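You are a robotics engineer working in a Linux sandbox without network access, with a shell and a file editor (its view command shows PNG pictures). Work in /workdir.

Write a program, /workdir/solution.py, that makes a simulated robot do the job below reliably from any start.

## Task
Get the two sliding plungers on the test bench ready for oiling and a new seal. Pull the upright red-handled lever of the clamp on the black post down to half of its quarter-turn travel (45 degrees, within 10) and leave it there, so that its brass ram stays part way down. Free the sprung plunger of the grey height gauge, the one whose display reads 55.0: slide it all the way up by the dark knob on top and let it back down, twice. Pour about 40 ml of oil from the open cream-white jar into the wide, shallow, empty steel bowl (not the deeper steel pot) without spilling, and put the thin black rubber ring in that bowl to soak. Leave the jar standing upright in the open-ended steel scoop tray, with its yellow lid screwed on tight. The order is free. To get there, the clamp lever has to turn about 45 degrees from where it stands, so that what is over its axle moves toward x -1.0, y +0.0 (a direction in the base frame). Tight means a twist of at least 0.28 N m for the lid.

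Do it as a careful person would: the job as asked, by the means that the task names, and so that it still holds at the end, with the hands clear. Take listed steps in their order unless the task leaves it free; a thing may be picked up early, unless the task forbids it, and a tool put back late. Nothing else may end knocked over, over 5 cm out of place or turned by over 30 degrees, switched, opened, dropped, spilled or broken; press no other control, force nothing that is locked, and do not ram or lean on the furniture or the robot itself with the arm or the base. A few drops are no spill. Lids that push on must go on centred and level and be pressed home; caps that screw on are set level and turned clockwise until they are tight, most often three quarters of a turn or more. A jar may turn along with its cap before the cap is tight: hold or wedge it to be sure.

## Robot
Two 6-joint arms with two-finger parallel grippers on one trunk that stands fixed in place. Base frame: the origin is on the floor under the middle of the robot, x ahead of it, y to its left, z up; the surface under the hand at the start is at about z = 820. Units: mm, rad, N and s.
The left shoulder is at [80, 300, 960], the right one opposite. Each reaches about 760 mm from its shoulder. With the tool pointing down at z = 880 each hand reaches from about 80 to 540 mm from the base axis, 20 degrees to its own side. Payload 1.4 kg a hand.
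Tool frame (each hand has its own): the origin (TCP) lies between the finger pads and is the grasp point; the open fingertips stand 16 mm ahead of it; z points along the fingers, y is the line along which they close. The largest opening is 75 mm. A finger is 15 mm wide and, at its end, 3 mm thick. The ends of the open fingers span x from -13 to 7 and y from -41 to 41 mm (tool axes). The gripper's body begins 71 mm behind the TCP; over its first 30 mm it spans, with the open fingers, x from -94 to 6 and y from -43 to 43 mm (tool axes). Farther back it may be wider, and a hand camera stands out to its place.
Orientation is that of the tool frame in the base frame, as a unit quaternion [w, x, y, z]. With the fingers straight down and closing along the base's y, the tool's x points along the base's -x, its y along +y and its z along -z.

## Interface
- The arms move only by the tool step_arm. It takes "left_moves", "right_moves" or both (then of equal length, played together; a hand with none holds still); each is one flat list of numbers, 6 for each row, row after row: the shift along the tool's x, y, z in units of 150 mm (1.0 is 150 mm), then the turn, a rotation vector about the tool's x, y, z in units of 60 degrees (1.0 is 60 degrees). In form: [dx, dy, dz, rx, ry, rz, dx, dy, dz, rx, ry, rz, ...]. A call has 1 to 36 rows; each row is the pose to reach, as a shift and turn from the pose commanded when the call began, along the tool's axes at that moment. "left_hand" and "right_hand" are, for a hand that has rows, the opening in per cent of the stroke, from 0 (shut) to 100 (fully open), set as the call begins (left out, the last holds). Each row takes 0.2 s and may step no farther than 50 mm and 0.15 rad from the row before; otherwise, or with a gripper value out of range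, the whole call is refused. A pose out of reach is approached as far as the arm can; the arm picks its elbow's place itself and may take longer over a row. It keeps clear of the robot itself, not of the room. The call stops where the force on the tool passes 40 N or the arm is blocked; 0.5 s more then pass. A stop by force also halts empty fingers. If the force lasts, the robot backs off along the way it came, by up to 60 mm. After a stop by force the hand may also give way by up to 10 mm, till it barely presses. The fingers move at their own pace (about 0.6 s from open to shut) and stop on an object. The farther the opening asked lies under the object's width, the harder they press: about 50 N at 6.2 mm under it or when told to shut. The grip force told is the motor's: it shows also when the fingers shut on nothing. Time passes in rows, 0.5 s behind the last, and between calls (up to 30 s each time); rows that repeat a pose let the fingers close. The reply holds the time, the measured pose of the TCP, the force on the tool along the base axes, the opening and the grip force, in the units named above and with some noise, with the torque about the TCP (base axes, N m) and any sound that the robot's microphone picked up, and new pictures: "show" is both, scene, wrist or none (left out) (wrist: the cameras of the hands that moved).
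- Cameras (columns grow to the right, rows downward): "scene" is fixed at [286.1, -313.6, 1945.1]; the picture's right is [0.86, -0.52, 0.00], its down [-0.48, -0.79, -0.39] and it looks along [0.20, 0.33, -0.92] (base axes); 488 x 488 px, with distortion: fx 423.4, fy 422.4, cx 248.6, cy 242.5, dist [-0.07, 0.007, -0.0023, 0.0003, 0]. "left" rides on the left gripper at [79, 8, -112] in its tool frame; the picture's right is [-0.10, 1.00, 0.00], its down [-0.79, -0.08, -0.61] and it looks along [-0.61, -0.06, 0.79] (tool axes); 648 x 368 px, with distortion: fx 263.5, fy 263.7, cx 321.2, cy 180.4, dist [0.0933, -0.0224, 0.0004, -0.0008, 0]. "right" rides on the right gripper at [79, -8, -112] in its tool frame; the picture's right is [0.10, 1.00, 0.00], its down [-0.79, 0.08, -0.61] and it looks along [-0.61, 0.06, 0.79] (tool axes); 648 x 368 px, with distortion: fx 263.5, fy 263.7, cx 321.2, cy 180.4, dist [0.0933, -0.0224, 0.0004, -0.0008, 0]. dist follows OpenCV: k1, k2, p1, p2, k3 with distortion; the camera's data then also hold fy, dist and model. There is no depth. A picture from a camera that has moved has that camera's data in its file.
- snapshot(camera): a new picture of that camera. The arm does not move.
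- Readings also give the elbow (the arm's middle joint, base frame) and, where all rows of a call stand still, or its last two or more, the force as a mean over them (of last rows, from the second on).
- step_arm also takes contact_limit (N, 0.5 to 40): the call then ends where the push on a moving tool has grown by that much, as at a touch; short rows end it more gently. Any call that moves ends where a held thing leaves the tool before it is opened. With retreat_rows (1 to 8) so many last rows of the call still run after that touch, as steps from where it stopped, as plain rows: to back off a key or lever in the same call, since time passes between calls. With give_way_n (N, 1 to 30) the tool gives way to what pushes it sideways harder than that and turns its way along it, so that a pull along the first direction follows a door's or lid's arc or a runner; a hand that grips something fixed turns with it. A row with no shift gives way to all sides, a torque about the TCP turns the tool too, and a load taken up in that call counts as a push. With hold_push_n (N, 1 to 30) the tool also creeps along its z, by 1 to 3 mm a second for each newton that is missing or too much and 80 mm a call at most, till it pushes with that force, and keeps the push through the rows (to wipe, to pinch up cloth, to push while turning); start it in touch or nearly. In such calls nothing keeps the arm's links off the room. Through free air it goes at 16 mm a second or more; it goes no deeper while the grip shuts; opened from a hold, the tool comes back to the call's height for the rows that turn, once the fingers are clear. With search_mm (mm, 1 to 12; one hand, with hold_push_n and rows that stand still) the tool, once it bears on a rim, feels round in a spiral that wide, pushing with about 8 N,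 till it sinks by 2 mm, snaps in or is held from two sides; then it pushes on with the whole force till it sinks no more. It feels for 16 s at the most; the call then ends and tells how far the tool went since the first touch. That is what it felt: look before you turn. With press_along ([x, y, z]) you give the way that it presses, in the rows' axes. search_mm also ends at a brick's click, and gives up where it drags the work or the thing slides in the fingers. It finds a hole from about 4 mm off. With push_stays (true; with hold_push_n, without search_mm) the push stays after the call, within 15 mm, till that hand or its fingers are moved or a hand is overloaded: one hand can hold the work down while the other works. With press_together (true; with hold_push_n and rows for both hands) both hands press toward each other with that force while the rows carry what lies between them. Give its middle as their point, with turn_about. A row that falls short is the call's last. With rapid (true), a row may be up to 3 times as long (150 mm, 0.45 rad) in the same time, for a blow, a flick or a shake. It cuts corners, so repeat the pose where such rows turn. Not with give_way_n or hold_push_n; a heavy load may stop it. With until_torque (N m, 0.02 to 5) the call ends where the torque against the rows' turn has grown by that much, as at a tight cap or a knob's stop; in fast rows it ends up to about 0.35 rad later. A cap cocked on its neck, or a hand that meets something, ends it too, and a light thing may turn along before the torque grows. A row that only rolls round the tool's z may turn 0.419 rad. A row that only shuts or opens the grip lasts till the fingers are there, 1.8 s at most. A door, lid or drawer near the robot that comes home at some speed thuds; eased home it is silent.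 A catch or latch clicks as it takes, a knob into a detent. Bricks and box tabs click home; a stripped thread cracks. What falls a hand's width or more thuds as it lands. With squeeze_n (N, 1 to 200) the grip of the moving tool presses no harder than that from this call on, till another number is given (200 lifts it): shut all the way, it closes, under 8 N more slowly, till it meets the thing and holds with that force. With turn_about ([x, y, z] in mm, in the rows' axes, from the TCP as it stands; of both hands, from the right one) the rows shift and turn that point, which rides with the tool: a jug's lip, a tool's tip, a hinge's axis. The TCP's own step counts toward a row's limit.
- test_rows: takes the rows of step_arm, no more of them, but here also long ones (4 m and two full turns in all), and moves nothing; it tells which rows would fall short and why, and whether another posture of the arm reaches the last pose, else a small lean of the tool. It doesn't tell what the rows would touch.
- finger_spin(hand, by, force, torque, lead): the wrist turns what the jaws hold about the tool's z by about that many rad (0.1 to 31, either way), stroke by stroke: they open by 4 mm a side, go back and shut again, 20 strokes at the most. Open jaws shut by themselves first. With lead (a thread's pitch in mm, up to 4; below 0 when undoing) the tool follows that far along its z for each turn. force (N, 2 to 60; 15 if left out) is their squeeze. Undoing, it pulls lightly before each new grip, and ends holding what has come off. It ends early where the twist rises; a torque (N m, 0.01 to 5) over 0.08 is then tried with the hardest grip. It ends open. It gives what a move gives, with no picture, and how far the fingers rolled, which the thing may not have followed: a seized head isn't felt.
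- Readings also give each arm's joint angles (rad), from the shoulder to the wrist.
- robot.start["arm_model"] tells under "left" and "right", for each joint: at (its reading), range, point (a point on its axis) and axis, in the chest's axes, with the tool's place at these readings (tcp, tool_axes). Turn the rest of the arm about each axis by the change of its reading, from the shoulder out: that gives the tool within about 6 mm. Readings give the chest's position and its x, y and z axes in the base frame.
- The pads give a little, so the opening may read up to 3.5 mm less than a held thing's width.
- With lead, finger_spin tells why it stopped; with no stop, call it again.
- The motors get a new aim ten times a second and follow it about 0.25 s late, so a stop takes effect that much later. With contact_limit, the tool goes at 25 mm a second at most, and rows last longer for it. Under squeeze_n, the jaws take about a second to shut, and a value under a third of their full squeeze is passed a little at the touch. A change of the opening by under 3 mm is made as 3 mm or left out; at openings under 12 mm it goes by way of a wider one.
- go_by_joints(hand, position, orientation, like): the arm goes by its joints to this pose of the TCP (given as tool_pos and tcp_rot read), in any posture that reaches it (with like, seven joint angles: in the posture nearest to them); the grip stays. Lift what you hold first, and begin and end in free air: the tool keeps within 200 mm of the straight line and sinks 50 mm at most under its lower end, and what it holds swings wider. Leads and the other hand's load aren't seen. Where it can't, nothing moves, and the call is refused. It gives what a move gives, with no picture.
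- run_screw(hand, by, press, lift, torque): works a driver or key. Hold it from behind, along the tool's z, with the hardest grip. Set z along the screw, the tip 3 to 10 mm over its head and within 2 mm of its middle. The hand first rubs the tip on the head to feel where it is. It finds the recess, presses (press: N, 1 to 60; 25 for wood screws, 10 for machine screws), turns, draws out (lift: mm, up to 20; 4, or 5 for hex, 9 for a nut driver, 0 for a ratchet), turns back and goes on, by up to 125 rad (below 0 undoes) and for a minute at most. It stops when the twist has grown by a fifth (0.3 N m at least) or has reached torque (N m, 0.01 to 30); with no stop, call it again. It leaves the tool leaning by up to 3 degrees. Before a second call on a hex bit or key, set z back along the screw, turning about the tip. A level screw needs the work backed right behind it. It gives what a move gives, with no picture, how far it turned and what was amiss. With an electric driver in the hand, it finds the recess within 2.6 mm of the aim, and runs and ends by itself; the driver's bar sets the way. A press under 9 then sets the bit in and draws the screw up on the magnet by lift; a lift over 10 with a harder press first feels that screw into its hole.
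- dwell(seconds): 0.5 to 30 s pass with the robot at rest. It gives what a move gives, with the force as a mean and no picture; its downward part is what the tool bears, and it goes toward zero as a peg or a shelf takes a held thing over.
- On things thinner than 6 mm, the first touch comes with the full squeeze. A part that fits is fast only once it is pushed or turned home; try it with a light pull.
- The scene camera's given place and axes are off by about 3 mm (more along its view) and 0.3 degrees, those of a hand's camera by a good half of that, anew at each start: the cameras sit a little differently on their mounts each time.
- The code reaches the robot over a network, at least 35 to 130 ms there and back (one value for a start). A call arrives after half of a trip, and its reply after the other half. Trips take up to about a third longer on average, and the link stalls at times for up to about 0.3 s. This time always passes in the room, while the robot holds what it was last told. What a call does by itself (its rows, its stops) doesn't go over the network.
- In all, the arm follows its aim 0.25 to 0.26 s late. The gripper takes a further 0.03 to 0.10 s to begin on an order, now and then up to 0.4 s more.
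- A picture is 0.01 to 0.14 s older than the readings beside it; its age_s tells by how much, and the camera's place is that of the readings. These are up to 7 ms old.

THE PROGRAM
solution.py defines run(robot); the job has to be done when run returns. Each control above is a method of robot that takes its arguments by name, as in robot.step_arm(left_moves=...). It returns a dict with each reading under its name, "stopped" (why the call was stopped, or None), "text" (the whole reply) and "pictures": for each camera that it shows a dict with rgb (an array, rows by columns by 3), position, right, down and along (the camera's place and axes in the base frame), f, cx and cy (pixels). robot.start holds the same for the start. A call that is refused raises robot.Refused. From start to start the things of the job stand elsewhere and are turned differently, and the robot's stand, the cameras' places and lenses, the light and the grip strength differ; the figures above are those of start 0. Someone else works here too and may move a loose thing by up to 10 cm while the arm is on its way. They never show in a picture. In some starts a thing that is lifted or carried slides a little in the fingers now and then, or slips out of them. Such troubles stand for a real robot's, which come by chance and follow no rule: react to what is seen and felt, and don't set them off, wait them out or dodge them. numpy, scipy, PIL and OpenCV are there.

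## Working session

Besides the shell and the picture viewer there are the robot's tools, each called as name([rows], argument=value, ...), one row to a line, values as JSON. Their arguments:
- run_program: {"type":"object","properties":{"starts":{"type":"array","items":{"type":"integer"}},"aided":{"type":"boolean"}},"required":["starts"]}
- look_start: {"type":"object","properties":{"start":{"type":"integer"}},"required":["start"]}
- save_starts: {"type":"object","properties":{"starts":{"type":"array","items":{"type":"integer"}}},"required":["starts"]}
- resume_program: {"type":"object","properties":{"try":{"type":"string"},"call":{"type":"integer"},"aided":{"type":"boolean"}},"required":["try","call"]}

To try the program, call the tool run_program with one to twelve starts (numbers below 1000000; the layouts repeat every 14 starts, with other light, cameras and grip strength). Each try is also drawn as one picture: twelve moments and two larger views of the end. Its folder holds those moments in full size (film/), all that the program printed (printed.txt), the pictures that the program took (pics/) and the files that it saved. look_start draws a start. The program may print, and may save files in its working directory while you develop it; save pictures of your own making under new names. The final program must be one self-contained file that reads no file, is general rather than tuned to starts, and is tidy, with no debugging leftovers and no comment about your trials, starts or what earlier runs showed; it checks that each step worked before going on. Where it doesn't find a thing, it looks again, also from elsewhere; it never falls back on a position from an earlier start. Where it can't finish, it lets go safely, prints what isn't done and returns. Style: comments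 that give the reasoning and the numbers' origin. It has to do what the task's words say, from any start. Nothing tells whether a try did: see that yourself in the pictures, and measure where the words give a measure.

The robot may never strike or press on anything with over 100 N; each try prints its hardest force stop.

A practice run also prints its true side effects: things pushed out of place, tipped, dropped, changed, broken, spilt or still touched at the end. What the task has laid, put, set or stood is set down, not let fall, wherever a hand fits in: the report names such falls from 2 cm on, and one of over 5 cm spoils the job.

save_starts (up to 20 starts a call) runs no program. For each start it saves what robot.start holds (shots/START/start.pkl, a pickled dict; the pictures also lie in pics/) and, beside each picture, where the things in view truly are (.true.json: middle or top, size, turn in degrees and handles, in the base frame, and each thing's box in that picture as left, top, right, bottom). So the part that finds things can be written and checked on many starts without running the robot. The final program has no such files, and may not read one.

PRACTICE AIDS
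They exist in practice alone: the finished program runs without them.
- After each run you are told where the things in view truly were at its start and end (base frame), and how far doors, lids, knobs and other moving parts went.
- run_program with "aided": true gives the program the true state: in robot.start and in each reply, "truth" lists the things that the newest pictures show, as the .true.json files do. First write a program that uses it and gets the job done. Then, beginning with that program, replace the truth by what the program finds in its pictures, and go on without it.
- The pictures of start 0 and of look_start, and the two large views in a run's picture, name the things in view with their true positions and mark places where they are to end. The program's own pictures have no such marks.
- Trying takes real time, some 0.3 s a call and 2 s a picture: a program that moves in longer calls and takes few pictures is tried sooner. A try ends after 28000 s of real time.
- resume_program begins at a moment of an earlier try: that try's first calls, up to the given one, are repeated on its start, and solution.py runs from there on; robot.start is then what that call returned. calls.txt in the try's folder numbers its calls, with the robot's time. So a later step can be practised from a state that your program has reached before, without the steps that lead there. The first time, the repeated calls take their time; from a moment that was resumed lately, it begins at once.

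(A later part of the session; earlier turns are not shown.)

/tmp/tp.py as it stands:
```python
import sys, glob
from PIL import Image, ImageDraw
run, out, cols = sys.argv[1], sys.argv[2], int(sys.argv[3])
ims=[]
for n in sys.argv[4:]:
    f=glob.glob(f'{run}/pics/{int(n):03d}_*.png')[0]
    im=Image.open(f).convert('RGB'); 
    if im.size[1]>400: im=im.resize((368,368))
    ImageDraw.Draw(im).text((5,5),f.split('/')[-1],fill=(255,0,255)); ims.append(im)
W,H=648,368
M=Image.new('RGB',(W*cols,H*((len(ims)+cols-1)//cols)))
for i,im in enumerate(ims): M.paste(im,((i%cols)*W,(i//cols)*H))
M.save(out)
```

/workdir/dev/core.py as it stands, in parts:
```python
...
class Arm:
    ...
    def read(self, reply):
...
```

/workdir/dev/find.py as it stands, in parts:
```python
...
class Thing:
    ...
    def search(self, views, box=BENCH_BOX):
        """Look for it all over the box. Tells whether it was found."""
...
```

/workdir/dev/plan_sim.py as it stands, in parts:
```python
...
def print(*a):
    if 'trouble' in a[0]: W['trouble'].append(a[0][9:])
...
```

```bash
cd /workdir; sed -n '62,80p;156,166p;211,240p;295,320p;377,402p;437,470p' runs/033_start104/out.txt | cut -c1-170
```

```text
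[93 t140.0] approach right jar 
    95 r n1 p=[320.8 -10.2 981.8] e=[0.4 1.5 3.7] F=[-3. -5. -4.] o=74.9
  fit v34 jar [319.1 -12.4 822. ] d=[-1.2 -0.5  2. ] tilt=0.0 share=0.88 c=[313.0, -18.0, 864.0] t=0
    97 r n3 p=[320.6 -10.7 925.5] e=[ 1.5  1.5 -4.6] F=[ 0. -1.  2.] o=74.9
  fit v35 jar [319.5 -12.6 820.2] d=[ 0.4 -0.2  0.2] tilt=0.0 share=0.89 c=[313.0, -18.0, 864.0] t=0
    99 r n3 p=[318.4 -12.1 899.1] e=[-1.1  0.4  2.8] F=[4. 4. 1.] o=74.9
  fit v36 jar [319.  -12.1 820.7] d=[-0.5  0.5  0.7] tilt=0.0 share=0.82 c=[313.0, -18.0, 864.0] t=0
    101 r n6 p=[318.7 -12.9 856.7] e=[-0.3 -0.9 -2. ] F=[0. 2. 3.] o=74.9
[101 t148.9] gauge_oil 
  OIL 42.875 124.7 [(42.625, 0.19), (42.875, 0.29), (43.125, 0.32)]
[101 t148.9] shut_on right jar
    102 r n6 p=[318.6 -13.  855.5] e=[-0.1 -0.1 -1.2] F=[1. 2. 2.] o=66.8
[102 t150.9] tip_out 37.6
[102 t150.9] carry right [ 435.3 -237.3  927.7] 
    103 r n3 p=[339.8 -17.  885.6] e=[ 0.7  1.  -1.3] F=[-2. -2. -1.] o=66.5
  held v37 jar [339.8 -14.6 820.8] tilt=0.7 slid=30.0 [0.42 0.46 0.71 0.89 0.89 0.89] c=[334.0, -20.0, 864.0] t=0
>>> trouble: the jar has slid in the fingers
[104 t152.4] put_away right
  held v38 jar [340.  -14.2 820.4] tilt=0.7 slid=0.5 [0.89 0.89 0.31 0.42 0.4  0.25] c=[334.0, -20.0, 864.0] t=0
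[165 t231.6] gauge_oil 
  OIL 31.375 88.8 [(31.375, 0.25), (31.375, 0.34), (31.625, 0.36)]
[165 t231.6] shut_on right jar
    166 r n6 p=[320.9  -5.6 857.8] e=[-0.1  0.3 -0. ] F=[ 0. -0.  2.] o=64.8
[166 t233.5] tip_out 3.9
[166 t233.5] carry right [ 433.9 -235.4  931.7] 
    167 r n4 p=[341.4 -11.  886.5] e=[ 0.   0.7 -3.3] F=[-3. -3. -1.] o=65.5
  held v60 jar [343.7  -5.5 821.5] tilt=2.0 slid=27.8 [0.46 0.55 0.84 0.91 0.93 0.24] c=[338.0, -12.0, 865.0] t=2
>>> trouble: the jar has slid in the fingers
[168 t234.9] put_away right
  held v61 jar [343.6  -5.5 821.5] tilt=2.0 slid=0.1 [0.91 0.89 0.44 0.44 0.38 0.38] c=[338.0, -12.0, 865.0] t=2
[199 t273.6] shut_on left lid
    200 l n6 p=[396.8  33.5 839.1] e=[ 0.1  0.1 -0.9] F=[ 1. -1.  3.] o=56.3
[200 t275.6] carry left [327.9 -16.9 954.9] 
    201 l n4 p=[405.6   7.1 879.2] e=[-0.5  1.2 -1. ] F=[-10.   9.  -1.] o=56.3
  held v71 lid [406.8   8.6 857.7] tilt=1.3 slid=4.2 [1.   0.98 0.97 0.12 0.16 0.18] c=[400.0, 7.0, 868.0] t=0
    203 l n6 p=[413.2 -63.7 920.8] e=[-0.  -1.4  0.2] F=[ 1.  1. -0.] o=56.3
  held v72 lid [416.7 -64.7 898.5] tilt=8.3 slid=1.4 [1.   1.   0.13 0.15 0.1  0.04] c=[409.0, -64.0, 908.0] t=8
    205 l n9 p=[328.3 -14.8 954.2] e=[ 0.5  2.1 -0.7] F=[ 5. -5.  3.] o=56.3
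  held v73 lid [329.9 -12.1 930.4] tilt=1.3 slid=1.7 [0.9  0.92 0.9  0.21 0.21 0.2 ] c=[323.0, -15.0, 942.0] t=0
  held v74 lid [329.  -12.8 931.7] tilt=0.3 slid=1.7 [0.95 0.88 0.21 0.24 0.2  0.2 ] c=[323.0, -15.0, 942.0] t=0
  fit v74 jar [321.4 -25.9 821.5] d=[-1.8 -3.2  1.5] tilt=0.0 share=0.87 c=[317.0, -27.0, 864.0] t=0
    208 l n3 p=[311.1 -19.3 953. ] e=[-2.  -0.9  1.4] F=[ 4. -5.  2.] o=56.3
    209 l n3 p=[314.3 -17.3 942.4] e=[ 1.3  1.2 -1.2] F=[-0. -0.  2.] o=56.3
    210 l n12 p=[321.4 -30.9 930.8] e=[-0.5 -1.8  1.8] F=[-2.  4. -0.] o=56.3
    211 l n8 p=[323.2 -33.  927.4] e=[-0.7 -1.4 10.4] F=[ 4. -2.  8.] o=56.3
    212 l n1 p=[323.  -32.8 925.6] e=[-0.4  0.6  5.1] F=[-3.  4. 12.] o=56.3
    213 l n23 p=[336.9 -30.9 925.7] e=[14.2 -1.1  5.3] F=[ 3. -1. 11.] o=56.3 T=0.07/-0.04
    214 l n3 p=[334.  -29.7 927.8] e=[11.2  0.1  7.4] F=[0. 3. 1.] o=56.3 T=-0.03/-0.01
    215 l n6 p=[334.3 -28.6 949.3] e=[ 0.9  0.5 -0.3] F=[-3.  2. -1.] o=56.3
[215 t298.1] jar_hangs
  fit v75 body [341.9 -32.7 847.3] d=[ 3.9 -0.6 -0.6] tilt=2.8 share=0.48 c=[339.0, -33.0, 864.0] t=0
  fit v75 body [324.6 -26.2 820.1] d=[ 3.2 -0.2  0.1] tilt=0.0 share=0.06 c=[339.0, -33.0, 864.0] t=0
    217 l n21 p=[324.4 -26.1 958.8] e=[-1.8 -2.7  0.8] F=[ 4. -4.  2.] o=56.3
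  held v76 lid [326.  -23.6 934.2] tilt=1.0 slid=2.5 [0.86 0.85 0.85 0.22 0.15 0.12] c=[317.0, -28.0, 946.0] t=0
  fit v76 jar [326.6 -26.7 820.2] d=[ 5.3 -0.7  0.2] tilt=0.0 share=0.14 c=[339.0, -33.0, 864.0] t=0
  fit v76 jar [345.7 -31.3 820.9] d=[ 1.9 -0.3  0.9] tilt=0.0 share=0.76 c=[339.0, -33.0, 864.0] t=0
  fit v77 jar [343.1 -32.1 820. ] d=[-0.8 -1.2  0. ] tilt=0.0 share=0.50 c=[339.0, -33.0, 864.0] t=0
>>> trouble: the jar is not where it was
[219 t302.9] put_away left
  held v78 lid [326.3 -23.3 933.7] tilt=1.5 slid=0.7 [0.85 0.85 0.45 0.22 0.14 0.12] c=[317.0, -28.0, 946.0] t=0
[262 t359.8] carry left [318.8 -23.5 954.6] 
    263 l n9 p=[356.6  35.1 943.7] e=[ 0.2 -2.3 -1.2] F=[-8.  5. -3.] o=56.3
  held v91 lid [357.9  37.2 920.8] tilt=0.4 slid=4.8 [0.98 0.97 0.97 0.28 0.29 0.26] c=[350.0, 34.0, 932.0] t=0
    265 l n7 p=[409.2   1.9 912.8] e=[-1.2  2.9  2.6] F=[-6.  4. -2.] o=56.3
  held v92 lid [410.5   4.3 890.2] tilt=1.0 slid=0.3 [1.   0.98 0.18 0.29 0.25 0.2 ] c=[404.0, 2.0, 901.0] t=1
    267 l n8 p=[319.  -26.3 953.6] e=[ 0.2 -2.8 -1. ] F=[ 6. -6.  0.] o=56.3
  held v93 lid [320.4 -23.3 930.3] tilt=0.5 slid=1.1 [0.9  0.97 0.17 0.23 0.22 0.31] c=[314.0, -26.0, 941.0] t=0
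  held v94 lid [320.6 -23.2 929.9] tilt=0.7 slid=0.4 [0.92 0.98 0.23 0.24 0.25 0.26] c=[314.0, -26.0, 941.0] t=0
  fit v94 jar [314.  -32.1 822. ] d=[ 0.6 -4.2  2. ] tilt=0.0 share=0.86 c=[309.0, -33.0, 864.0] t=0
    270 l n3 p=[304.3 -25.2 953.7] e=[-0.3  0.1  0.5] F=[ 6. -4.  2.] o=56.3
    271 l n3 p=[305.7 -24.1 944.1] e=[ 1.1  1.3 -1.2] F=[-1.  0.  2.] o=56.3
    272 l n12 p=[312.4 -37.4 932.2] e=[-0.8 -1.   1.6] F=[-3.  4. -2.] o=56.3
    273 l n8 p=[314.3 -39.9 927.6] e=[-1.  -0.8  9. ] F=[ 4. -3.  9.] o=56.3
    274 l n1 p=[316.1 -38.3 926.1] e=[1.5 1.5 4.4] F=[-2.  0. 12.] o=56.3
    275 l n23 p=[324.3 -33.6 925.6] e=[9.7 0.  4. ] F=[ 4. -3. 12.] o=56.3 T=0.10/-0.07
    276 l n3 p=[320.9 -33.1 927.7] e=[6.2 0.5 6.1] F=[ 7. -7.  5.] o=56.3 T=-0.02/-0.05
    277 l n5 p=[319.8 -32.  949.5] e=[-0.6  0.5 -0. ] F=[ 2. -5. -0.] o=56.3
[277 t383.1] jar_hangs
  fit v95 body [324.9 -40.5 848.1] d=[ 2.8 -0.   1. ] tilt=3.4 share=0.26 c=[324.0, -37.0, 864.0] t=0
  fit v95 body [308.1 -31.3 820. ] d=[-5.9  0.8 -0. ] tilt=0.0 share=0.11 c=[324.0, -37.0, 864.0] t=0
    279 l n21 p=[318.7 -31.2 959.2] e=[ 1.1 -0.3 -0.4] F=[-1.  0. -1.] o=56.3
  held v96 lid [320.6 -28.3 935.3] tilt=1.8 slid=0.5 [0.95 0.85 0.24 0.3  0.15 0.1 ] c=[312.0, -32.0, 947.0] t=1
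  fit v96 jar [316.7 -29.9 820.1] d=[2.7 2.2 0.1] tilt=0.0 share=0.08 c=[324.0, -37.0, 864.0] t=0
  fit v96 jar [330.6 -34.6 821.8] d=[-0.9  0.   1.8] tilt=0.0 share=0.75 c=[324.0, -37.0, 864.0] t=0
  fit v97 jar [320.5 -29.6 820. ] d=[-10.9   5.    0. ] tilt=0.0 share=0.40 c=[324.0, -37.0, 864.0] t=0
>>> trouble: the jar is not where it was
[324 t445.0] carry left [322.7 -15.4 952.6] 
    325 l n9 p=[377.   25.4 941.1] e=[-2.3 -0.7 -2.8] F=[-6.  5. -3.] o=56.3
  held v111 lid [377.8  26.6 920.6] tilt=1.1 slid=3.2 [1.   1.   1.   0.2  0.17 0.19] c=[371.0, 25.0, 931.0] t=0
    327 l n7 p=[417.1 -29.1 913.9] e=[ 1.8 -0.9  4.5] F=[ 9. -8.  2.] o=56.3
  held v112 lid [418.1 -28.9 893.3] tilt=2.5 slid=0.2 [1.   1.   0.16 0.28 0.28 0.2 ] c=[411.0, -29.0, 903.0] t=2
    329 l n7 p=[323.9 -14.3 950.4] e=[ 1.2  1.1 -2.2] F=[ 6. -5.  1.] o=56.3
  held v113 lid [324.3 -12.5 929.4] tilt=0.7 slid=0.7 [0.95 0.97 0.18 0.25 0.22 0.06] c=[318.0, -15.0, 940.0] t=1
  held v114 lid [324.5 -12.4 929.2] tilt=0.9 slid=0.3 [0.95 0.98 0.26 0.25 0.22 0.07] c=[318.0, -15.0, 940.0] t=1
  fit v114 jar [316.2 -19.6 821.6] d=[-0.1  0.5  1.6] tilt=0.0 share=0.85 c=[311.0, -21.0, 864.0] t=0
    332 l n3 p=[306.  -13.7 952.1] e=[-2.2 -1.6  1.6] F=[ 7. -5.  2.] o=56.3
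    333 l n3 p=[309.2 -11.3 940.4] e=[ 1.1  0.8 -2.2] F=[ 0. -1.  1.] o=56.3
    334 l n12 p=[314.  -21.6 928.9] e=[-2.7  1.2  1. ] F=[-3.  4. -1.] o=56.3
    335 l n8 p=[316.  -23.7 925.2] e=[-2.7  1.6  9.3] F=[-0.  1.  6.] o=56.3
    336 l n1 p=[317.2 -22.  924.7] e=[0.9 1.9 5.5] F=[-1.  1.  9.] o=56.3
    337 l n23 p=[325.1 -34.1 923.9] e=[  9.3 -13.4   4.7] F=[ 2. -2. 11.] o=56.3 T=0.11/0.01
    338 l n3 p=[320.1 -26.1 926.2] e=[ 4.1 -5.5  7. ] F=[0. 0. 2.] o=56.3 T=0.01/-0.02
    339 l n5 p=[317.8 -26.2 949.3] e=[-2.2 -0.1  1.1] F=[-8. 11. -4.] o=56.3
[339 t468.1] jar_hangs
  fit v115 body [318.3 -29.  847.8] d=[ 0.7  0.4 -1.2] tilt=2.7 share=0.45 c=[318.0, -35.0, 864.0] t=0
  fit v115 body [314.7 -14.9 819.8] d=[-1.5  4.7 -0.2] tilt=0.0 share=0.13 c=[318.0, -35.0, 864.0] t=0
    341 l n21 p=[324.6 -16.7 956.1] e=[ 3.6  0.2 -0.8] F=[ 2. -3.  1.] o=56.3
  held v116 lid [325.  -14.9 935.3] tilt=0.7 slid=0.5 [0.86 0.86 0.22 0.26 0.25 0.2 ] c=[317.0, -18.0, 946.0] t=1
  fit v116 jar [317.3 -20.4 820. ] d=[ 1.1 -0.7 -0. ] tilt=0.0 share=0.08 c=[318.0, -35.0, 864.0] t=0
  fit v116 jar [325.  -32.9 820.9] d=[0.1 0.4 0.9] tilt=0.0 share=0.85 c=[318.0, -35.0, 864.0] t=0
  fit v117 jar [317.6 -26.5 819.9] d=[-7.4  6.9 -0.1] tilt=0.0 share=0.49 c=[318.0, -35.0, 864.0] t=0
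>>> trouble: the jar is not where it was
[368 t502.5] carry left [328.7 -27.6 953.4] 
    369 l n4 p=[347.9  57.3 876.7] e=[4.  0.6 0.2] F=[-6.  2. -1.] o=56.3
  held v126 lid [347.6  58.2 855.2] tilt=0.5 slid=4.1 [1.   1.   1.   0.22 0.25 0.22] c=[341.0, 55.0, 865.0] t=0
    371 l n6 p=[407.1  30.2 898.2] e=[-3.8 -0.3 -0.3] F=[-8.  5. -3.] o=56.3
  held v127 lid [406.5  30.4 876.6] tilt=0.3 slid=0.6 [1.   0.98 0.2  0.28 0.23 0.21] c=[401.0, 29.0, 887.0] t=0
    373 l n9 p=[330.2 -30.1 951.2] e=[ 1.5 -2.5 -2.2] F=[ 6. -7.  3.] o=56.3
  held v128 lid [329.6 -29.3 929.4] tilt=0.6 slid=0.6 [0.92 0.93 0.29 0.25 0.24 0.29] c=[324.0, -31.0, 939.0] t=0
  held v129 lid [329.7 -29.3 929.1] tilt=0.6 slid=0.3 [0.92 0.98 0.26 0.25 0.22 0.38] c=[324.0, -31.0, 939.0] t=0
  fit v129 jar [323.5 -33.9 820.7] d=[-1.5 -1.   0.7] tilt=0.0 share=0.87 c=[318.0, -35.0, 864.0] t=0
    376 l n3 p=[315.3 -24.3 952.3] e=[-1.2  1.   2. ] F=[ 4. -3.  1.] o=56.3
    377 l n3 p=[317.4 -25.3 941.2] e=[ 0.9 -0.  -1.1] F=[ 0. -0.  2.] o=56.3
    378 l n12 p=[325.  -35.7 930.1] e=[-0.1  0.4  2.5] F=[-3.  4. -1.] o=56.3
    379 l n5 p=[324.6 -36.1 953.7] e=[-0.4 -0.4  1.6] F=[-0.  0. -2.] o=56.3
[379 t515.3] jar_hangs
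  fit v130 body [332.4 -42.8 854. ] d=[-0.1  2.9  0.6] tilt=7.1 share=0.41 c=[318.0, -35.0, 864.0] t=0
  fit v130 body [323.8 -34.  820.9] d=[ 0.3 -0.1  0.9] tilt=0.0 share=0.71 c=[318.0, -35.0, 864.0] t=0
    381 l n2 p=[330.1 -29.5 955.6] e=[ 0.6  0.8 -1.1] F=[-6.  7. -3.] o=56.3
  held v131 lid [329.9 -28.5 933.2] tilt=0.3 slid=0.7 [0.92 0.98 0.26 0.3  0.26 0.25] c=[322.0, -32.0, 944.0] t=0
  fit v131 jar [324.8 -32.8 820.8] d=[1.3 1.2 0.8] tilt=0.0 share=0.88 c=[318.0, -35.0, 864.0] t=0
    383 l n3 p=[318.4 -25.6 952.5] e=[ 1.2 -1.3  1.7] F=[ 2. -3.  0.] o=56.3
    384 l n3 p=[315.6 -23.4 941.9] e=[-1.6  0.9 -0.9] F=[-0.  0.  1.] o=56.3
    385 l n12 p=[324.5 -33.6 927.4] e=[-1.4  1.5 -0.8] F=[-6.  7. -2.] o=56.3
    386 l n8 p=[326.5 -36.3 918.4] e=[-1.4  1.4  2.2] F=[ 1. -1.  3.] o=56.3
    387 l n1 p=[327.2 -35.  917.8] e=[ 0.6  1.  -2.6] F=[ 2. -3.  8.] o=56.3
    388 l n23 p=[329.5 -33.  916.6] e=[ 3.8  1.6 -3.8] F=[ 4. -4. 10.] o=56.3 T=0.05/0.00
    389 l n3 p=[328.3 -32.6 918.3] e=[ 2.5  1.9 -2.1] F=[ 1. -1. -2.] o=56.3 T=0.05/-0.02
    390 l n4 p=[329.1 -31.4 936.8] e=[ 1.3  0.6 -3.3] F=[ 3. -5. -1.] o=56.3
[390 t532.5] jar_hangs
  fit v132 body [329.  -33.3 837.1] d=[-1.7  2.   1.7] tilt=1.0 share=0.86 c=[323.0, -33.0, 882.0] t=2
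  fit v132 body [330.  -37.1 820.7] d=[ 5.2 -4.3  0.7] tilt=0.0 share=0.34 c=[323.0, -33.0, 882.0] t=2
[391 t532.5] tighten
[391 t532.5] carry left [ 300.  160. 1055.] 
    392 l n3 p=[326.1 -19.8 937.8] e=[-1.1 -0.4 -1.1] F=[ 4. -6.  0.] o=56.3
  held v133 closed jar [325.3 -22.6 841.6] tilt=2.3 slid=3.7 [0.9  0.9  0.9  0.48 0.33 0.3 ] c=[319.0, -22.0, 884.0] t=2
```

```bash
cd /workdir; cat > /tmp/lidstat.py <<'EOF'
import glob,re,numpy as np
num=r'-?\d+\.?\d*'
def vecs(l,key):
    m=re.search(key+r'\[([^\]]*)\]',l); return np.array([float(x) for x in re.findall(num,m.group(1))]) if m else None
for f in sorted(glob.glob('runs/02[6-9]_*/out.txt')+glob.glob('runs/033*/out.txt')):
    L=open(f).read().split('\n')
    grip=None
    for i,l in enumerate(L):
        if 'shut_on left lid' in l: grip=vecs(L[i+1],'p=')
        if l.endswith('jar_hangs'):
            j=i-1
            while 'fit v' not in L[j] or ' jar ' not in L[j]: j-=1
            jar=vecs(L[j],'jar '); jt=vecs(L[j],'c=')
            lid=vecs(L[j-1],'lid '); lt=vecs(L[j-1],'c=')
            k=j-1
            while ' l n' not in L[k]: k-=1
            tcp=vecs(L[k],'p=')
            zs=[vecs(x,'p=')[2] for x in L[j+1:i] if ' l n' in x]
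            sh=[float(re.search('share=('+num+')',x).group(1)) for x in L[i+1:i+3]]
            bt=vecs(L[i+1],'c=')
            off=tcp[2]-lid[2]
            if lt is None or jt is None: print(f,'no truth'); continue
            rel=(lid-jar)-(lt-jt-[0,0,7-44])
            print(f[5:-8].ljust(13),'kin off %.1f vis off %.1f true off %.1f jarz %.1f relerr'%(grip[2]-820,off,tcp[2]-lt[2]+7,jar[2]-820),rel.round(1),'h:',[round(z-off-jar[2],1) for z in zs[2:5]],'kin h',[round(z-grip[2],1) for z in zs[2:5]],sh,'HANG' if bt is not None and bt[2]>870 else 'no')
EOF
python3 /tmp/lidstat.py
```

```text
026_start43   kin off 16.8 vis off 17.2 true off 17.4 jarz 2.4 relerr [ 0.2  0.4 -2.2] h: [np.float64(85.1), np.float64(77.7), np.float64(76.5)] kin h [np.float64(87.9), np.float64(80.5), np.float64(79.3)] [0.76, 0.18] HANG
026_start45   kin off 18.5 vis off 21.1 true off 20.2 jarz 1.1 relerr [-0.2  0.3 -2. ] h: [np.float64(82.4), np.float64(76.7), np.float64(75.7)] kin h [np.float64(86.1), np.float64(80.4), np.float64(79.4)] [0.82, 0.34] HANG
026_start51   kin off 18.9 vis off 19.6 true off 20.1 jarz 1.7 relerr [ 0.6  0.2 -1.2] h: [np.float64(87.5), np.float64(108.2)] kin h [np.float64(89.9), np.float64(110.6)] [0.4, 0.84] no
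026_start51   kin off 18.9 vis off 20.0 true off 18.7 jarz 2.1 relerr [ 0.2  0.2 -3.4] h: [np.float64(85.0), np.float64(76.7), np.float64(75.4)] kin h [np.float64(88.2), np.float64(79.9), np.float64(78.6)] [0.9, 0.14] HANG
026_start52   kin off 18.5 vis off 19.3 true off 19.1 jarz 1.5 relerr [ 0.3  0.4 -1.7] h: [np.float64(84.5), np.float64(77.4), np.float64(75.7)] kin h [np.float64(86.8), np.float64(79.7), np.float64(78.0)] [0.68, 0.17] HANG
027_start56   kin off 18.2 vis off 21.1 true off 19.9 jarz 1.7 relerr [ 1.   0.9 -2.9] h: [np.float64(82.1), np.float64(75.6), np.float64(74.5)] kin h [np.float64(86.7), np.float64(80.2), np.float64(79.1)] [0.8, 0.43] HANG
027_start57   kin off 19.0 vis off 19.9 true off 20.5 jarz 1.9 relerr [ 0.3  0.6 -1.3] h: [np.float64(82.2), np.float64(77.7), np.float64(76.7)] kin h [np.float64(85.0), np.float64(80.5), np.float64(79.5)] [0.83, 0.37] HANG
027_start58   kin off 18.6 vis off 18.4 true off 19.9 jarz 2.1 relerr [ 0.1  0.5 -0.6] h: [np.float64(83.1), np.float64(78.4), np.float64(76.4)] kin h [np.float64(85.0), np.float64(80.3), np.float64(78.3)] [0.93, 0.45] HANG
027_start59   kin off 18.8 vis off 20.4 true off 20.3 jarz 2.0 relerr [ 0.8  0.2 -2.1] h: [np.float64(86.9), np.float64(84.5), np.float64(111.9)] kin h [np.float64(90.5), np.float64(88.1), np.float64(115.5)] [0.69, 0.7] no
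027_start59   kin off 18.8 vis off 20.8 true off 20.3 jarz 1.6 relerr [ 0.6  1.  -2.1] h: [np.float64(83.3), np.float64(77.0), np.float64(75.1)] kin h [np.float64(86.9), np.float64(80.6), np.float64(78.7)] [0.88, 0.36] HANG
027_start60   kin off 18.8 vis off 19.3 true off 19.3 jarz 1.5 relerr [ 0.4  0.2 -1.5] h: [np.float64(86.6), np.float64(78.4), np.float64(77.7)] kin h [np.float64(88.6), np.float64(80.4), np.float64(79.7)] [0.85, 0.37] HANG
027_start61   kin off 19.0 vis off 20.3 true off 20.6 jarz 2.2 relerr [ 1.1  0.7 -1.9] h: [np.float64(85.5), np.float64(76.7), np.float64(74.7)] kin h [np.float64(89.0), np.float64(80.2), np.float64(78.2)] [0.86, 0.42] HANG
027_start62   kin off 17.4 vis off 20.0 true off 18.6 jarz 1.3 relerr [ 0.8  0.3 -2.7] h: [np.float64(85.6), np.float64(76.0), np.float64(74.4)] kin h [np.float64(89.5), np.float64(79.9), np.float64(78.3)] [0.7, 0.32] HANG
027_start63   kin off 19.0 vis off 20.2 true off 18.7 jarz 1.1 relerr [ 1.   0.9 -2.6] h: [np.float64(83.8), np.float64(77.1), np.float64(76.3)] kin h [np.float64(86.1), np.float64(79.4), np.float64(78.6)] [0.8, 0.5] HANG
027_start64   kin off 19.6 vis off 21.0 true off 21.0 jarz 1.9 relerr [ 0.7  1.8 -1.9] h: [np.float64(84.3), np.float64(77.5), np.float64(75.8)] kin h [np.float64(87.6), np.float64(80.8), np.float64(79.1)] [0.89, 0.37] HANG
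027_start65   kin off 16.5 vis off 17.4 true off 16.8 jarz 1.9 relerr [ 0.9  1.2 -2.5] h: [np.float64(82.8), np.float64(77.1), np.float64(75.3)] kin h [np.float64(85.6), np.float64(79.9), np.float64(78.1)] [0.77, 0.41] HANG
027_start66   kin off 18.0 vis off 18.8 true off 18.5 jarz 1.8 relerr [ 1.4  0.  -2.1] h: [np.float64(83.9), np.float64(77.3), np.float64(75.5)] kin h [np.float64(86.5), np.float64(79.9), np.float64(78.1)] [0.73, 0.29] HANG
027_start68   kin off 16.0 vis off 17.3 true off 16.6 jarz 1.5 relerr [ 1.1  0.  -2.2] h: [np.float64(83.3), np.float64(76.3), np.float64(75.9)] kin h [np.float64(86.1), np.float64(79.1), np.float64(78.7)] [0.89, 0.2] HANG
028_start69   kin off 20.4 vis off 21.0 true off 21.9 jarz 2.3 relerr [ 1.1  0.6 -1.4] h: [np.float64(85.3), np.float64(78.1), np.float64(76.5)] kin h [np.float64(88.2), np.float64(81.0), np.float64(79.4)] [0.8, 0.21] HANG
028_start70   kin off 18.0 vis off 19.2 true off 19.3 jarz 1.5 relerr [ 0.5  0.  -1.4] h: [np.float64(82.7), np.float64(77.8), np.float64(76.3)] kin h [np.float64(85.4), np.float64(80.5), np.float64(79.0)] [0.77, 0.37] HANG
028_start71   kin off 18.7 vis off 19.2 true off 20.0 jarz 2.2 relerr [-0.1  0.5 -1.4] h: [np.float64(84.6), np.float64(77.7), np.float64(76.6)] kin h [np.float64(87.3), np.float64(80.4), np.float64(79.3)] [0.84, 0.34] HANG
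028_start72   kin off 18.7 vis off 20.5 true off 20.3 jarz 1.9 relerr [ 1.3  1.2 -2.1] h: [np.float64(86.2), np.float64(76.7), np.float64(75.2)] kin h [np.float64(89.9), np.float64(80.4), np.float64(78.9)] [0.71, 0.25] HANG
028_start73   kin off 19.0 vis off 20.4 true off 19.7 jarz 2.3 relerr [ 1.3  0.6 -3. ] h: [np.float64(84.2), np.float64(76.4), np.float64(75.7)] kin h [np.float64(87.9), np.float64(80.1), np.float64(79.4)] [0.86, 0.32] HANG
028_start74   kin off 20.0 vis off 20.1 true off 20.3 jarz 1.9 relerr [ 0.7 -0.2 -1.7] h: [np.float64(85.4), np.float64(78.1), np.float64(77.0)] kin h [np.float64(87.4), np.float64(80.1), np.float64(79.0)] [0.85, 0.13] HANG
028_start75   kin off 18.4 vis off 20.0 true off 19.3 jarz 2.2 relerr [ 1.7  0.3 -2.9] h: [np.float64(84.0), np.float64(76.0), np.float64(74.1)] kin h [np.float64(87.8), np.float64(79.8), np.float64(77.9)] [0.85, 0.38] HANG
028_start76   kin off 18.0 vis off 20.1 true off 17.9 jarz 1.1 relerr [ 0.7  0.9 -3.3] h: [np.float64(83.9), np.float64(76.2), np.float64(74.9)] kin h [np.float64(87.1), np.float64(79.4), np.float64(78.1)] [0.81, 0.33] HANG
028_start77   kin off 17.7 vis off 20.3 true off 17.9 jarz 1.0 relerr [ 1.   0.9 -3.4] h: [np.float64(83.9), np.float64(76.0), np.float64(75.2)] kin h [np.float64(87.5), np.float64(79.6), np.float64(78.8)] [0.78, 0.14] HANG
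028_start78   kin off 19.9 vis off 20.2 true off 21.3 jarz 1.3 relerr [ 0.3  0.8 -0.2] h: [np.float64(86.0), np.float64(78.8), np.float64(77.8)] kin h [np.float64(87.6), np.float64(80.4), np.float64(79.4)] [0.85, 0.14] HANG
028_start79   kin off 18.6 vis off 20.3 true off 19.2 jarz 1.8 relerr [ 1.8  0.7 -2.9] h: [np.float64(84.6), np.float64(77.0), np.float64(75.3)] kin h [np.float64(88.1), np.float64(80.5), np.float64(78.8)] [0.78, 0.27] HANG
028_start80   kin off 18.5 vis off 18.9 true off 19.5 jarz 1.2 relerr [ 0.6  0.2 -0.6] h: [np.float64(84.3), np.float64(78.2), np.float64(77.3)] kin h [np.float64(85.9), np.float64(79.8), np.float64(78.9)] [0.74, 0.32] HANG
033_start104  kin off 19.1 vis off 22.5 true off 19.2 jarz 1.5 relerr [ 1.6  1.1 -4.8] h: [np.float64(86.8), np.float64(83.4), np.float64(81.6)] kin h [np.float64(91.7), np.float64(88.3), np.float64(86.5)] [0.48, 0.06] no
033_start104  kin off 20.1 vis off 23.7 true off 19.6 jarz 2.0 relerr [ 1.6  1.9 -6.1] h: [np.float64(86.5), np.float64(81.9), np.float64(80.4)] kin h [np.float64(92.1), np.float64(87.5), np.float64(86.0)] [0.26, 0.11] no
033_start104  kin off 17.5 vis off 21.2 true off 17.4 jarz 1.6 relerr [ 1.3  1.2 -5.4] h: [np.float64(86.1), np.float64(82.4), np.float64(81.9)] kin h [np.float64(91.4), np.float64(87.7), np.float64(87.2)] [0.45, 0.13] no
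033_start104  kin off 19.2 vis off 22.1 true off 19.2 jarz 0.7 relerr [ 0.2  0.6 -3.6] h: [np.float64(87.3), np.float64(110.9)] kin h [np.float64(90.9), np.float64(114.5)] [0.41, 0.71] no
033_start104  kin off 19.2 vis off 22.4 true off 18.6 jarz 0.8 relerr [ 1.1  1.3 -4.6] h: [np.float64(84.2), np.float64(75.2), np.float64(74.6)] kin h [np.float64(88.2), np.float64(79.2), np.float64(78.6)] [0.86, 0.34] HANG
033_start96   kin off 15.4 vis off 16.4 true off 15.5 jarz 1.2 relerr [ 1.3  1.2 -2.1] h: [np.float64(84.4), np.float64(77.3), np.float64(76.4)] kin h [np.float64(86.6), np.float64(79.5), np.float64(78.6)] [0.76, 0.44] HANG
```

```bash
cd /workdir; sed -n '1,75p' runs/033_start96/out.txt | cut -c1-170; cat runs/032_start96/calls.txt | tr '\n' ';' | sed 's/ s step_arm//g; s/ s snapshot/S/g' | cut -c500-2200; ls runs/032_start96/pics/*.png | xargs -n1 basename | tr '\n' ' ' | cut -c1-1400
```

```text
[4 t6.9] check_places 
[4 t6.9] look_round
  found [('ring', True, array([ 385., -204.])), ('lid', True, array([390.,  38.])), ('jar', True, array([453., -37.])), ('bowl', True, array([ 506., -197.])), ('tray', Tr
[47 t64.8] soak_ring
[47 t64.8] take_ring
[47 t64.8] approach right ring  13.9
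    49 r n1 p=[ 374.8 -195.   955.4] e=[-0.1 -0.9 -0.2] F=[6. 2. 2.] o=75.0
  fit v21 ring [ 385.6 -204.   819.9] d=[ 0.7 -0.2 -0.1] tilt=0.0 share=0.86 c=[385.0, -212.0, 822.0] t=0
    51 r n2 p=[ 375.7 -194.7  907.7] e=[ 0.  -0.4  1.7] F=[2. 2. 2.] o=75.0
  fit v22 ring [ 385.3 -202.9  819.6] d=[-0.3  1.1 -0.4] tilt=0.0 share=0.83 c=[385.0, -212.0, 822.0] t=0
    53 r n6 p=[ 375.2 -194.8  905.7] e=[-0.5 -0.1 -2. ] F=[1. 1. 1.] o=22.0
    54 r n8 p=[ 373.4 -193.3  849.5] e=[-2.  -0.1 -0.2] F=[-0. -0.  2.] o=22.0
    55 r n4 p=[ 375.6 -192.3  836.3] e=[0.1 0.9 6.6] F=[3. 2. 6.] o=22.0
[55 t93.6] shut_on right ring
    56 r n6 p=[ 375.6 -192.2  836.3] e=[0.2 0.8 6.6] F=[1. 1. 6.] o=0.0
>>> trouble: the fingers shut to 0.0 mm, not on the ring
    57 r n6 p=[ 385.  -200.1  837.3] e=[ 9.6 -7.1  7.6] F=[ 2. -1.  6.] o=34.8
    58 r n6 p=[ 377.1 -194.6  900.3] e=[ 1.6 -1.6  0.4] F=[-1. -0. -2.] o=35.0
[60 t104.8] check_places 
  fit v23 ring [ 385.3 -202.9  820. ] d=[ 0.  0. -0.] tilt=0.0 share=0.00 c=[397.0, -130.0, 822.0] t=0
  fit v23 lid [392.1  39.5 820. ] d=[2.5 1.4 0. ] tilt=0.0 share=1.00 
  fit v23 jar [454.5 -37.2 820. ] d=[ 1.1 -0.5  0. ] tilt=0.0 share=0.95 c=[453.0, -46.0, 864.0] t=0
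  fit v23 bowl [ 506.6 -196.4  820. ] d=[ 0.4  0.7 -0. ] tilt=0.0 share=0.89 c=[505.0, -204.0, 848.0] t=0
  fit v23 tray [356. 214. 820.] d=[0.7 1.5 0. ] tilt=0.0 share=0.76 
[61 t104.8] look_round
  found [('ring', True, array([ 398., -119.])), ('lid', True, array([392.,  44.])), ('jar', True, array([454., -37.])), ('bowl', True, array([ 507., -194.])), ('tray', Tr
[96 t151.6] soak_ring
    98 r n6 p=[ 504.9 -192.2  958.8] e=[ 0.1  0.3 -0.1] F=[-6. -2. -2.] o=75.0
  fit v41 bowl [ 506.9 -194.7  817.2] d=[-0.4 -0.4 -2.8] tilt=0.0 share=0.84 c=[505.0, -204.0, 848.0] t=0
  fit v41 ring [ 499.2 -234.3  819.9] d=[-4.   1.6 -0.1] tilt=0.0 share=0.10 c=[397.0, -130.0, 822.0] t=0
  fit v41 ring [ 477.4 -167.2  820. ] d=[-0.7 -2.5 -0. ] tilt=0.0 share=0.13 c=[397.0, -130.0, 822.0] t=0
  fit v41 ring [ 525.4 -161.9  820. ] d=[ 2.3 -3.5  0. ] tilt=0.0 share=0.08 c=[397.0, -130.0, 822.0] t=0
[99 t160.3] take_ring
[99 t160.3] approach right ring  13.9
    101 r n1 p=[ 384.  -124.5  957.9] e=[-1.8  0.7  1.6] F=[2. 0. 0.] o=75.0
  fit v42 ring [ 396.1 -119.3  819.6] d=[-1.8 -0.5 -0.4] tilt=0.0 share=0.91 c=[397.0, -130.0, 822.0] t=0
    103 r n3 p=[ 385.1 -126.   902.9] e=[ 1.1 -0.3 -2.8] F=[1. 1. 2.] o=75.0
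  fit v43 ring [ 396.9 -119.9  820.2] d=[ 0.8 -0.6  0.2] tilt=0.0 share=0.83 c=[397.0, -130.0, 822.0] t=0
    105 r n6 p=[ 384.7 -126.3  901.1] e=[-0.4 -0.3 -1.8] F=[-2. -1.  0.] o=22.4
    106 r n7 p=[ 384.9 -126.9  850.3] e=[ 0.1 -0.6  0. ] F=[2. 2. 1.] o=22.4
    107 r n5 p=[ 385.4 -125.8  837.4] e=[0.6 0.5 7.1] F=[2. 2. 7.] o=22.2
[107 t173.1] shut_on right ring
    108 r n6 p=[ 385.1 -126.3  837.5] e=[0.1 0.1 7.2] F=[-1.  0.  6.] o=4.8
[108 t175.5] carry right [ 506.9 -194.7  942.2] 
    109 r n27 p=[ 508.1 -195.3  944.1] e=[ 1.1 -0.8  1.8] F=[-7. -3. -2.] o=4.8
  fit v44 bowl [ 506.5 -193.8  817.4] d=[-0.4  0.9 -2.6] tilt=0.0 share=0.75 c=[505.0, -204.0, 848.0] t=0
[110 t181.6] lower right [ 493.  -183.3  841.2] 
    111 r n10 p=[ 492.9 -181.2  851.6] e=[-0.2  2.  -1.7] F=[-5. -3.  1.] o=4.8
    112 r n6 p=[ 492.9 -184.1  841.7] e=[-0.3 -0.9  7.4] F=[1. 1. 5.] o=4.8
    113 r n1 p=[ 493.7 -184.6  844.5] e=[ 0.5 -1.4  2.6] F=[ 8.  2. -0.] o=4.8
    114 r n6 p=[ 494.  -184.6  844.4] e=[ 0.9 -1.7  2.5] F=[ 3.  1. -1.] o=18.8
    115 r n7 p=[ 504.9 -195.4  943.7] e=[-1.7 -1.8  1.2] F=[-5. -1. -2.] o=18.8
    118 r n6 p=[ 508.6 -193.4  963.1] e=[-0.1  0.1 -0. ] F=[5. 0. 1.] o=74.4
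  fit v45 bowl [ 506.9 -194.1  817.7] d=[ 0.3 -0.3 -2.3] tilt=0.0 share=0.73 c=[505.0, -204.0, 848.0] t=0
  fit v45 ring [ 501.3 -193.4  820.9] d=[-1.9  0.7  0.9] tilt=0.0 share=0.84 c=[500.0, -203.0, 826.0] t=0
[120 t198.5] check_places 
  fit v46 lid [392.2  40.  820. ] d=[ 0.2 -3.8 -0. ] tilt=0.0 share=0.99 
  fit v46 jar [454.5 -37.2 820. ] d=[ 0.8 -0.7 -0. ] tilt=0.0 share=0.95 c=[453.0, -46.0, 864.0] t=0
  fit v46 bowl [ 507.1 -195.2  820. ] d=[ 0.2 -1.2 -0. ] tilt=0.0 share=0.93 c=[505.0, -204.0, 848.0] t=0
  fit v46 tray [355.9 213.5 820. ] d=[-0.4  2.1  0. ] tilt=0.0 share=0.81 
[121 t198.5] pour_oil
[121 t198.5] move jar [321.  -5. 820.]
[121 t198.5] approach right jar 
    123 r n1 p=[436.6 -48.  974.4] e=[ 0.2  0.  -1.6] F=[-6. -3. -2.] o=74.4
  fit v47 jar [455.3 -38.1 822.2] d=[ 1.6 -1.6  2.2] tilt=0.0 share=0.88 c=[453.0, -46.0, 864.0] t=0
    125 r n2 p=[448.1 -45.9 931.6] e=[ 2.8 -1.2  2.3] F=[-2. -1.  1.] o=74.4
  fit v48 jar [455.4 -37.5 820.2] d=[0.1 0.6 0.2] tilt=0.0 share=0.77 c=[453.0, -46.0, 864.0] t=0
    127 r n4 p=[449.7 -39.9 893.2] e=[-0.3  1.1 -2.6] F=[6. 4. 2.] o=74.4
  fit v49 jar [453.8 -35.2 820.7] d=[-1.6  2.3  0.7] tilt=0.0 share=0.80 c=[453.0, -46.0, 864.0] t=0
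    129 r n5 p=[453.9 -34.1 861.1] e=[0.  0.9 2.3] F=[-0. -1.  2.] o=74.4
[129 t208.4] shut_on right jar
    130 r n6 p=[454.1 -34.  860.8] e=[ 0.2  0.1 -0.4] F=[3. 2. 3.] o=66.8
[130 t210.4] set_down right [321.  -5. 820.]
[130 t210.4] carry right [321.   -3.8 860.1] 
    131 r n2 p=[437.9 -40.2 871.2] e=[-0.7 -0.2 -7. ] F=[10.  6. -0.] o=66.8
.3S;62 112.4;63 114.2;64 114.3S;65 117.0;66 117.8;67 117.9S;68 119.0;69 119.1S;70 121.4;71 123.6;72 125.1;73 127.7;74 133.2;75 133.3S;76 136.0;77 137.8;78 138.7;79 140.9;80 142.9;81 143.8;82 145.1;83 146.9;84 147.1S;85 150.3;86 150.5S;87 155.1;88 155.9;89 156.0S;90 157.1;91 157.2S;92 158.7;93 158.8S;94 160.7;95 162.8;96 163.8;97 163.9S;98 165.5;99 165.7S;100 167.5;101 167.6S;102 168.6;103 170.4;104 171.2;105 173.1;106 175.3;107 175.5S;108 179.2;109 183.0;110 183.9;111 184.0S;112 185.1;113 185.2S;114 186.5;115 186.6S;116 188.5;117 190.5;118 191.8;119 191.9S;120 194.3;121 194.4S;122 196.5;123 196.6S;124 198.4;125 198.6S;126 201.1;127 201.2S;128 203.2;129 203.3S;130 203.6S;131 207.0;132 207.2S;133 212.5;134 219.1;135 223.6;136 224.8;137 225.0S;138 227.3;139 227.5S;140 229.4;141 229.6S;142 231.3;143 231.4S;144 233.4;145 233.5S;146 235.5;147 235.6S;148 236.7;149 238.6;150 239.4;151 241.6;152 243.5;153 244.3;154 245.2;155 246.2;156 246.3S;157 247.6;158 247.7S;159 249.0;160 249.1S;161 251.0;162 253.0;163 254.5;164 254.6S;165 256.7;166 256.9S;167 258.8;168 258.9S;169 260.7;170 260.8S;171 263.3;172 263.4S;173 265.4;174 265.5S;175 265.7S;176 269.7;177 269.8S;178 272.8;179 279.4;180 283.9;181 285.1;182 285.3S;183 287.6;184 287.7S;185 290.0;186 290.1S;187 291.9;188 292.0S;189 294.0;190 294.1S;191 296.1;192 296.2S;193 297.1;194 299.2;195 300.0;196 302.1;197 303.9;198 304.9;199 305.8;200 306.6;201 306.7S;202 308.0;203 308.1S;204 309.4;205 309.5S;206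 311.4;207 313.2;208 314.3;209 318.1;210 318.2S;211 322.1;212 323.0;213 323.1S;214 324.4;215 324.5S;216 325.7;217 325.9S;218 327.7;219 329.8;220 331.4;221 331.5S;222 333.5;223 333.6S;224 336.1;225 336.3S;226 336.4S;227 338.0;228 339.2;229 342
000_left.png 000_right.png 000_scene.png 007_left.png 009_left.png 012_left.png 014_left.png 017_left.png 019_left.png 022_left.png 024_left.png 026_left.png 029_left.png 032_right.png 035_right.png 037_right.png 040_right.png 042_right.png 045_right.png 047_right.png 049_right.png 052_right.png 054_right.png 057_scene.png 061_right.png 063_right.png 075_scene.png 078_right.png 082_right.png 084_right.png 092_right.png 102_right.png 105_scene.png 108_right.png 110_right.png 113_right.png 117_right.png 119_right.png 122_right.png 128_right.png 133_right.png 135_right.png 137_right.png 142_right.png 144_right.png 146_right.png 148_right.png 151_right.png 153_right.png 154_right.png 156_right.png 163_right.png 165_right.png 167_right.png 169_right.png 171_right.png 173_right.png 183_right.png 185_right.png 187_right.png 192_right.png 194_right.png 196_right.png 198_right.png 200_right.png 203_right.png 204_right.png 206_right.png 212_right.png 214_right.png 216_right.png 218_right.png 220_right.png 223_right.png 232_right.png 234_right.png 236_right.png 242_scene.png 245_left.png 247_left.png 249_left.png 253_left.png 255_left.png 258_left.png 259_left.png 268_left.png 271_left.png 273_left.png 275_left.png 277_left.png 279_left.png 282_right.png 284_right.png 314_left.png 316_left.png 318_left.png 320_left.png 321_left.png 329_left.png 334_left.png 336_left.png 338_left.png 352_l
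```

```bash
cd /workdir; sed -n '46,68p' runs/032_start96/calls.txt | tr '\n' ';'; python3 /tmp/tp.py runs/032_start96 v/96_a.png 3 57 61 63 75 82 84
```

```text
46 65.2 s step_arm;47 65.3 s snapshot;48 91.0 s step_arm;49 91.9 s step_arm;50 92.0 s snapshot;51 93.0 s step_arm;52 93.2 s snapshot;53 95.4 s step_arm;54 97.7 s step_arm;55 99.1 s step_arm;56 100.8 s step_arm;57 102.9 s step_arm;58 104.7 s step_arm;59 105.8 s step_arm;60 109.2 s step_arm;61 109.3 s snapshot;62 112.4 s step_arm;63 114.2 s step_arm;64 114.3 s snapshot;65 117.0 s step_arm;66 117.8 s step_arm;67 117.9 s snapshot;68 119.0 s step_arm;
```

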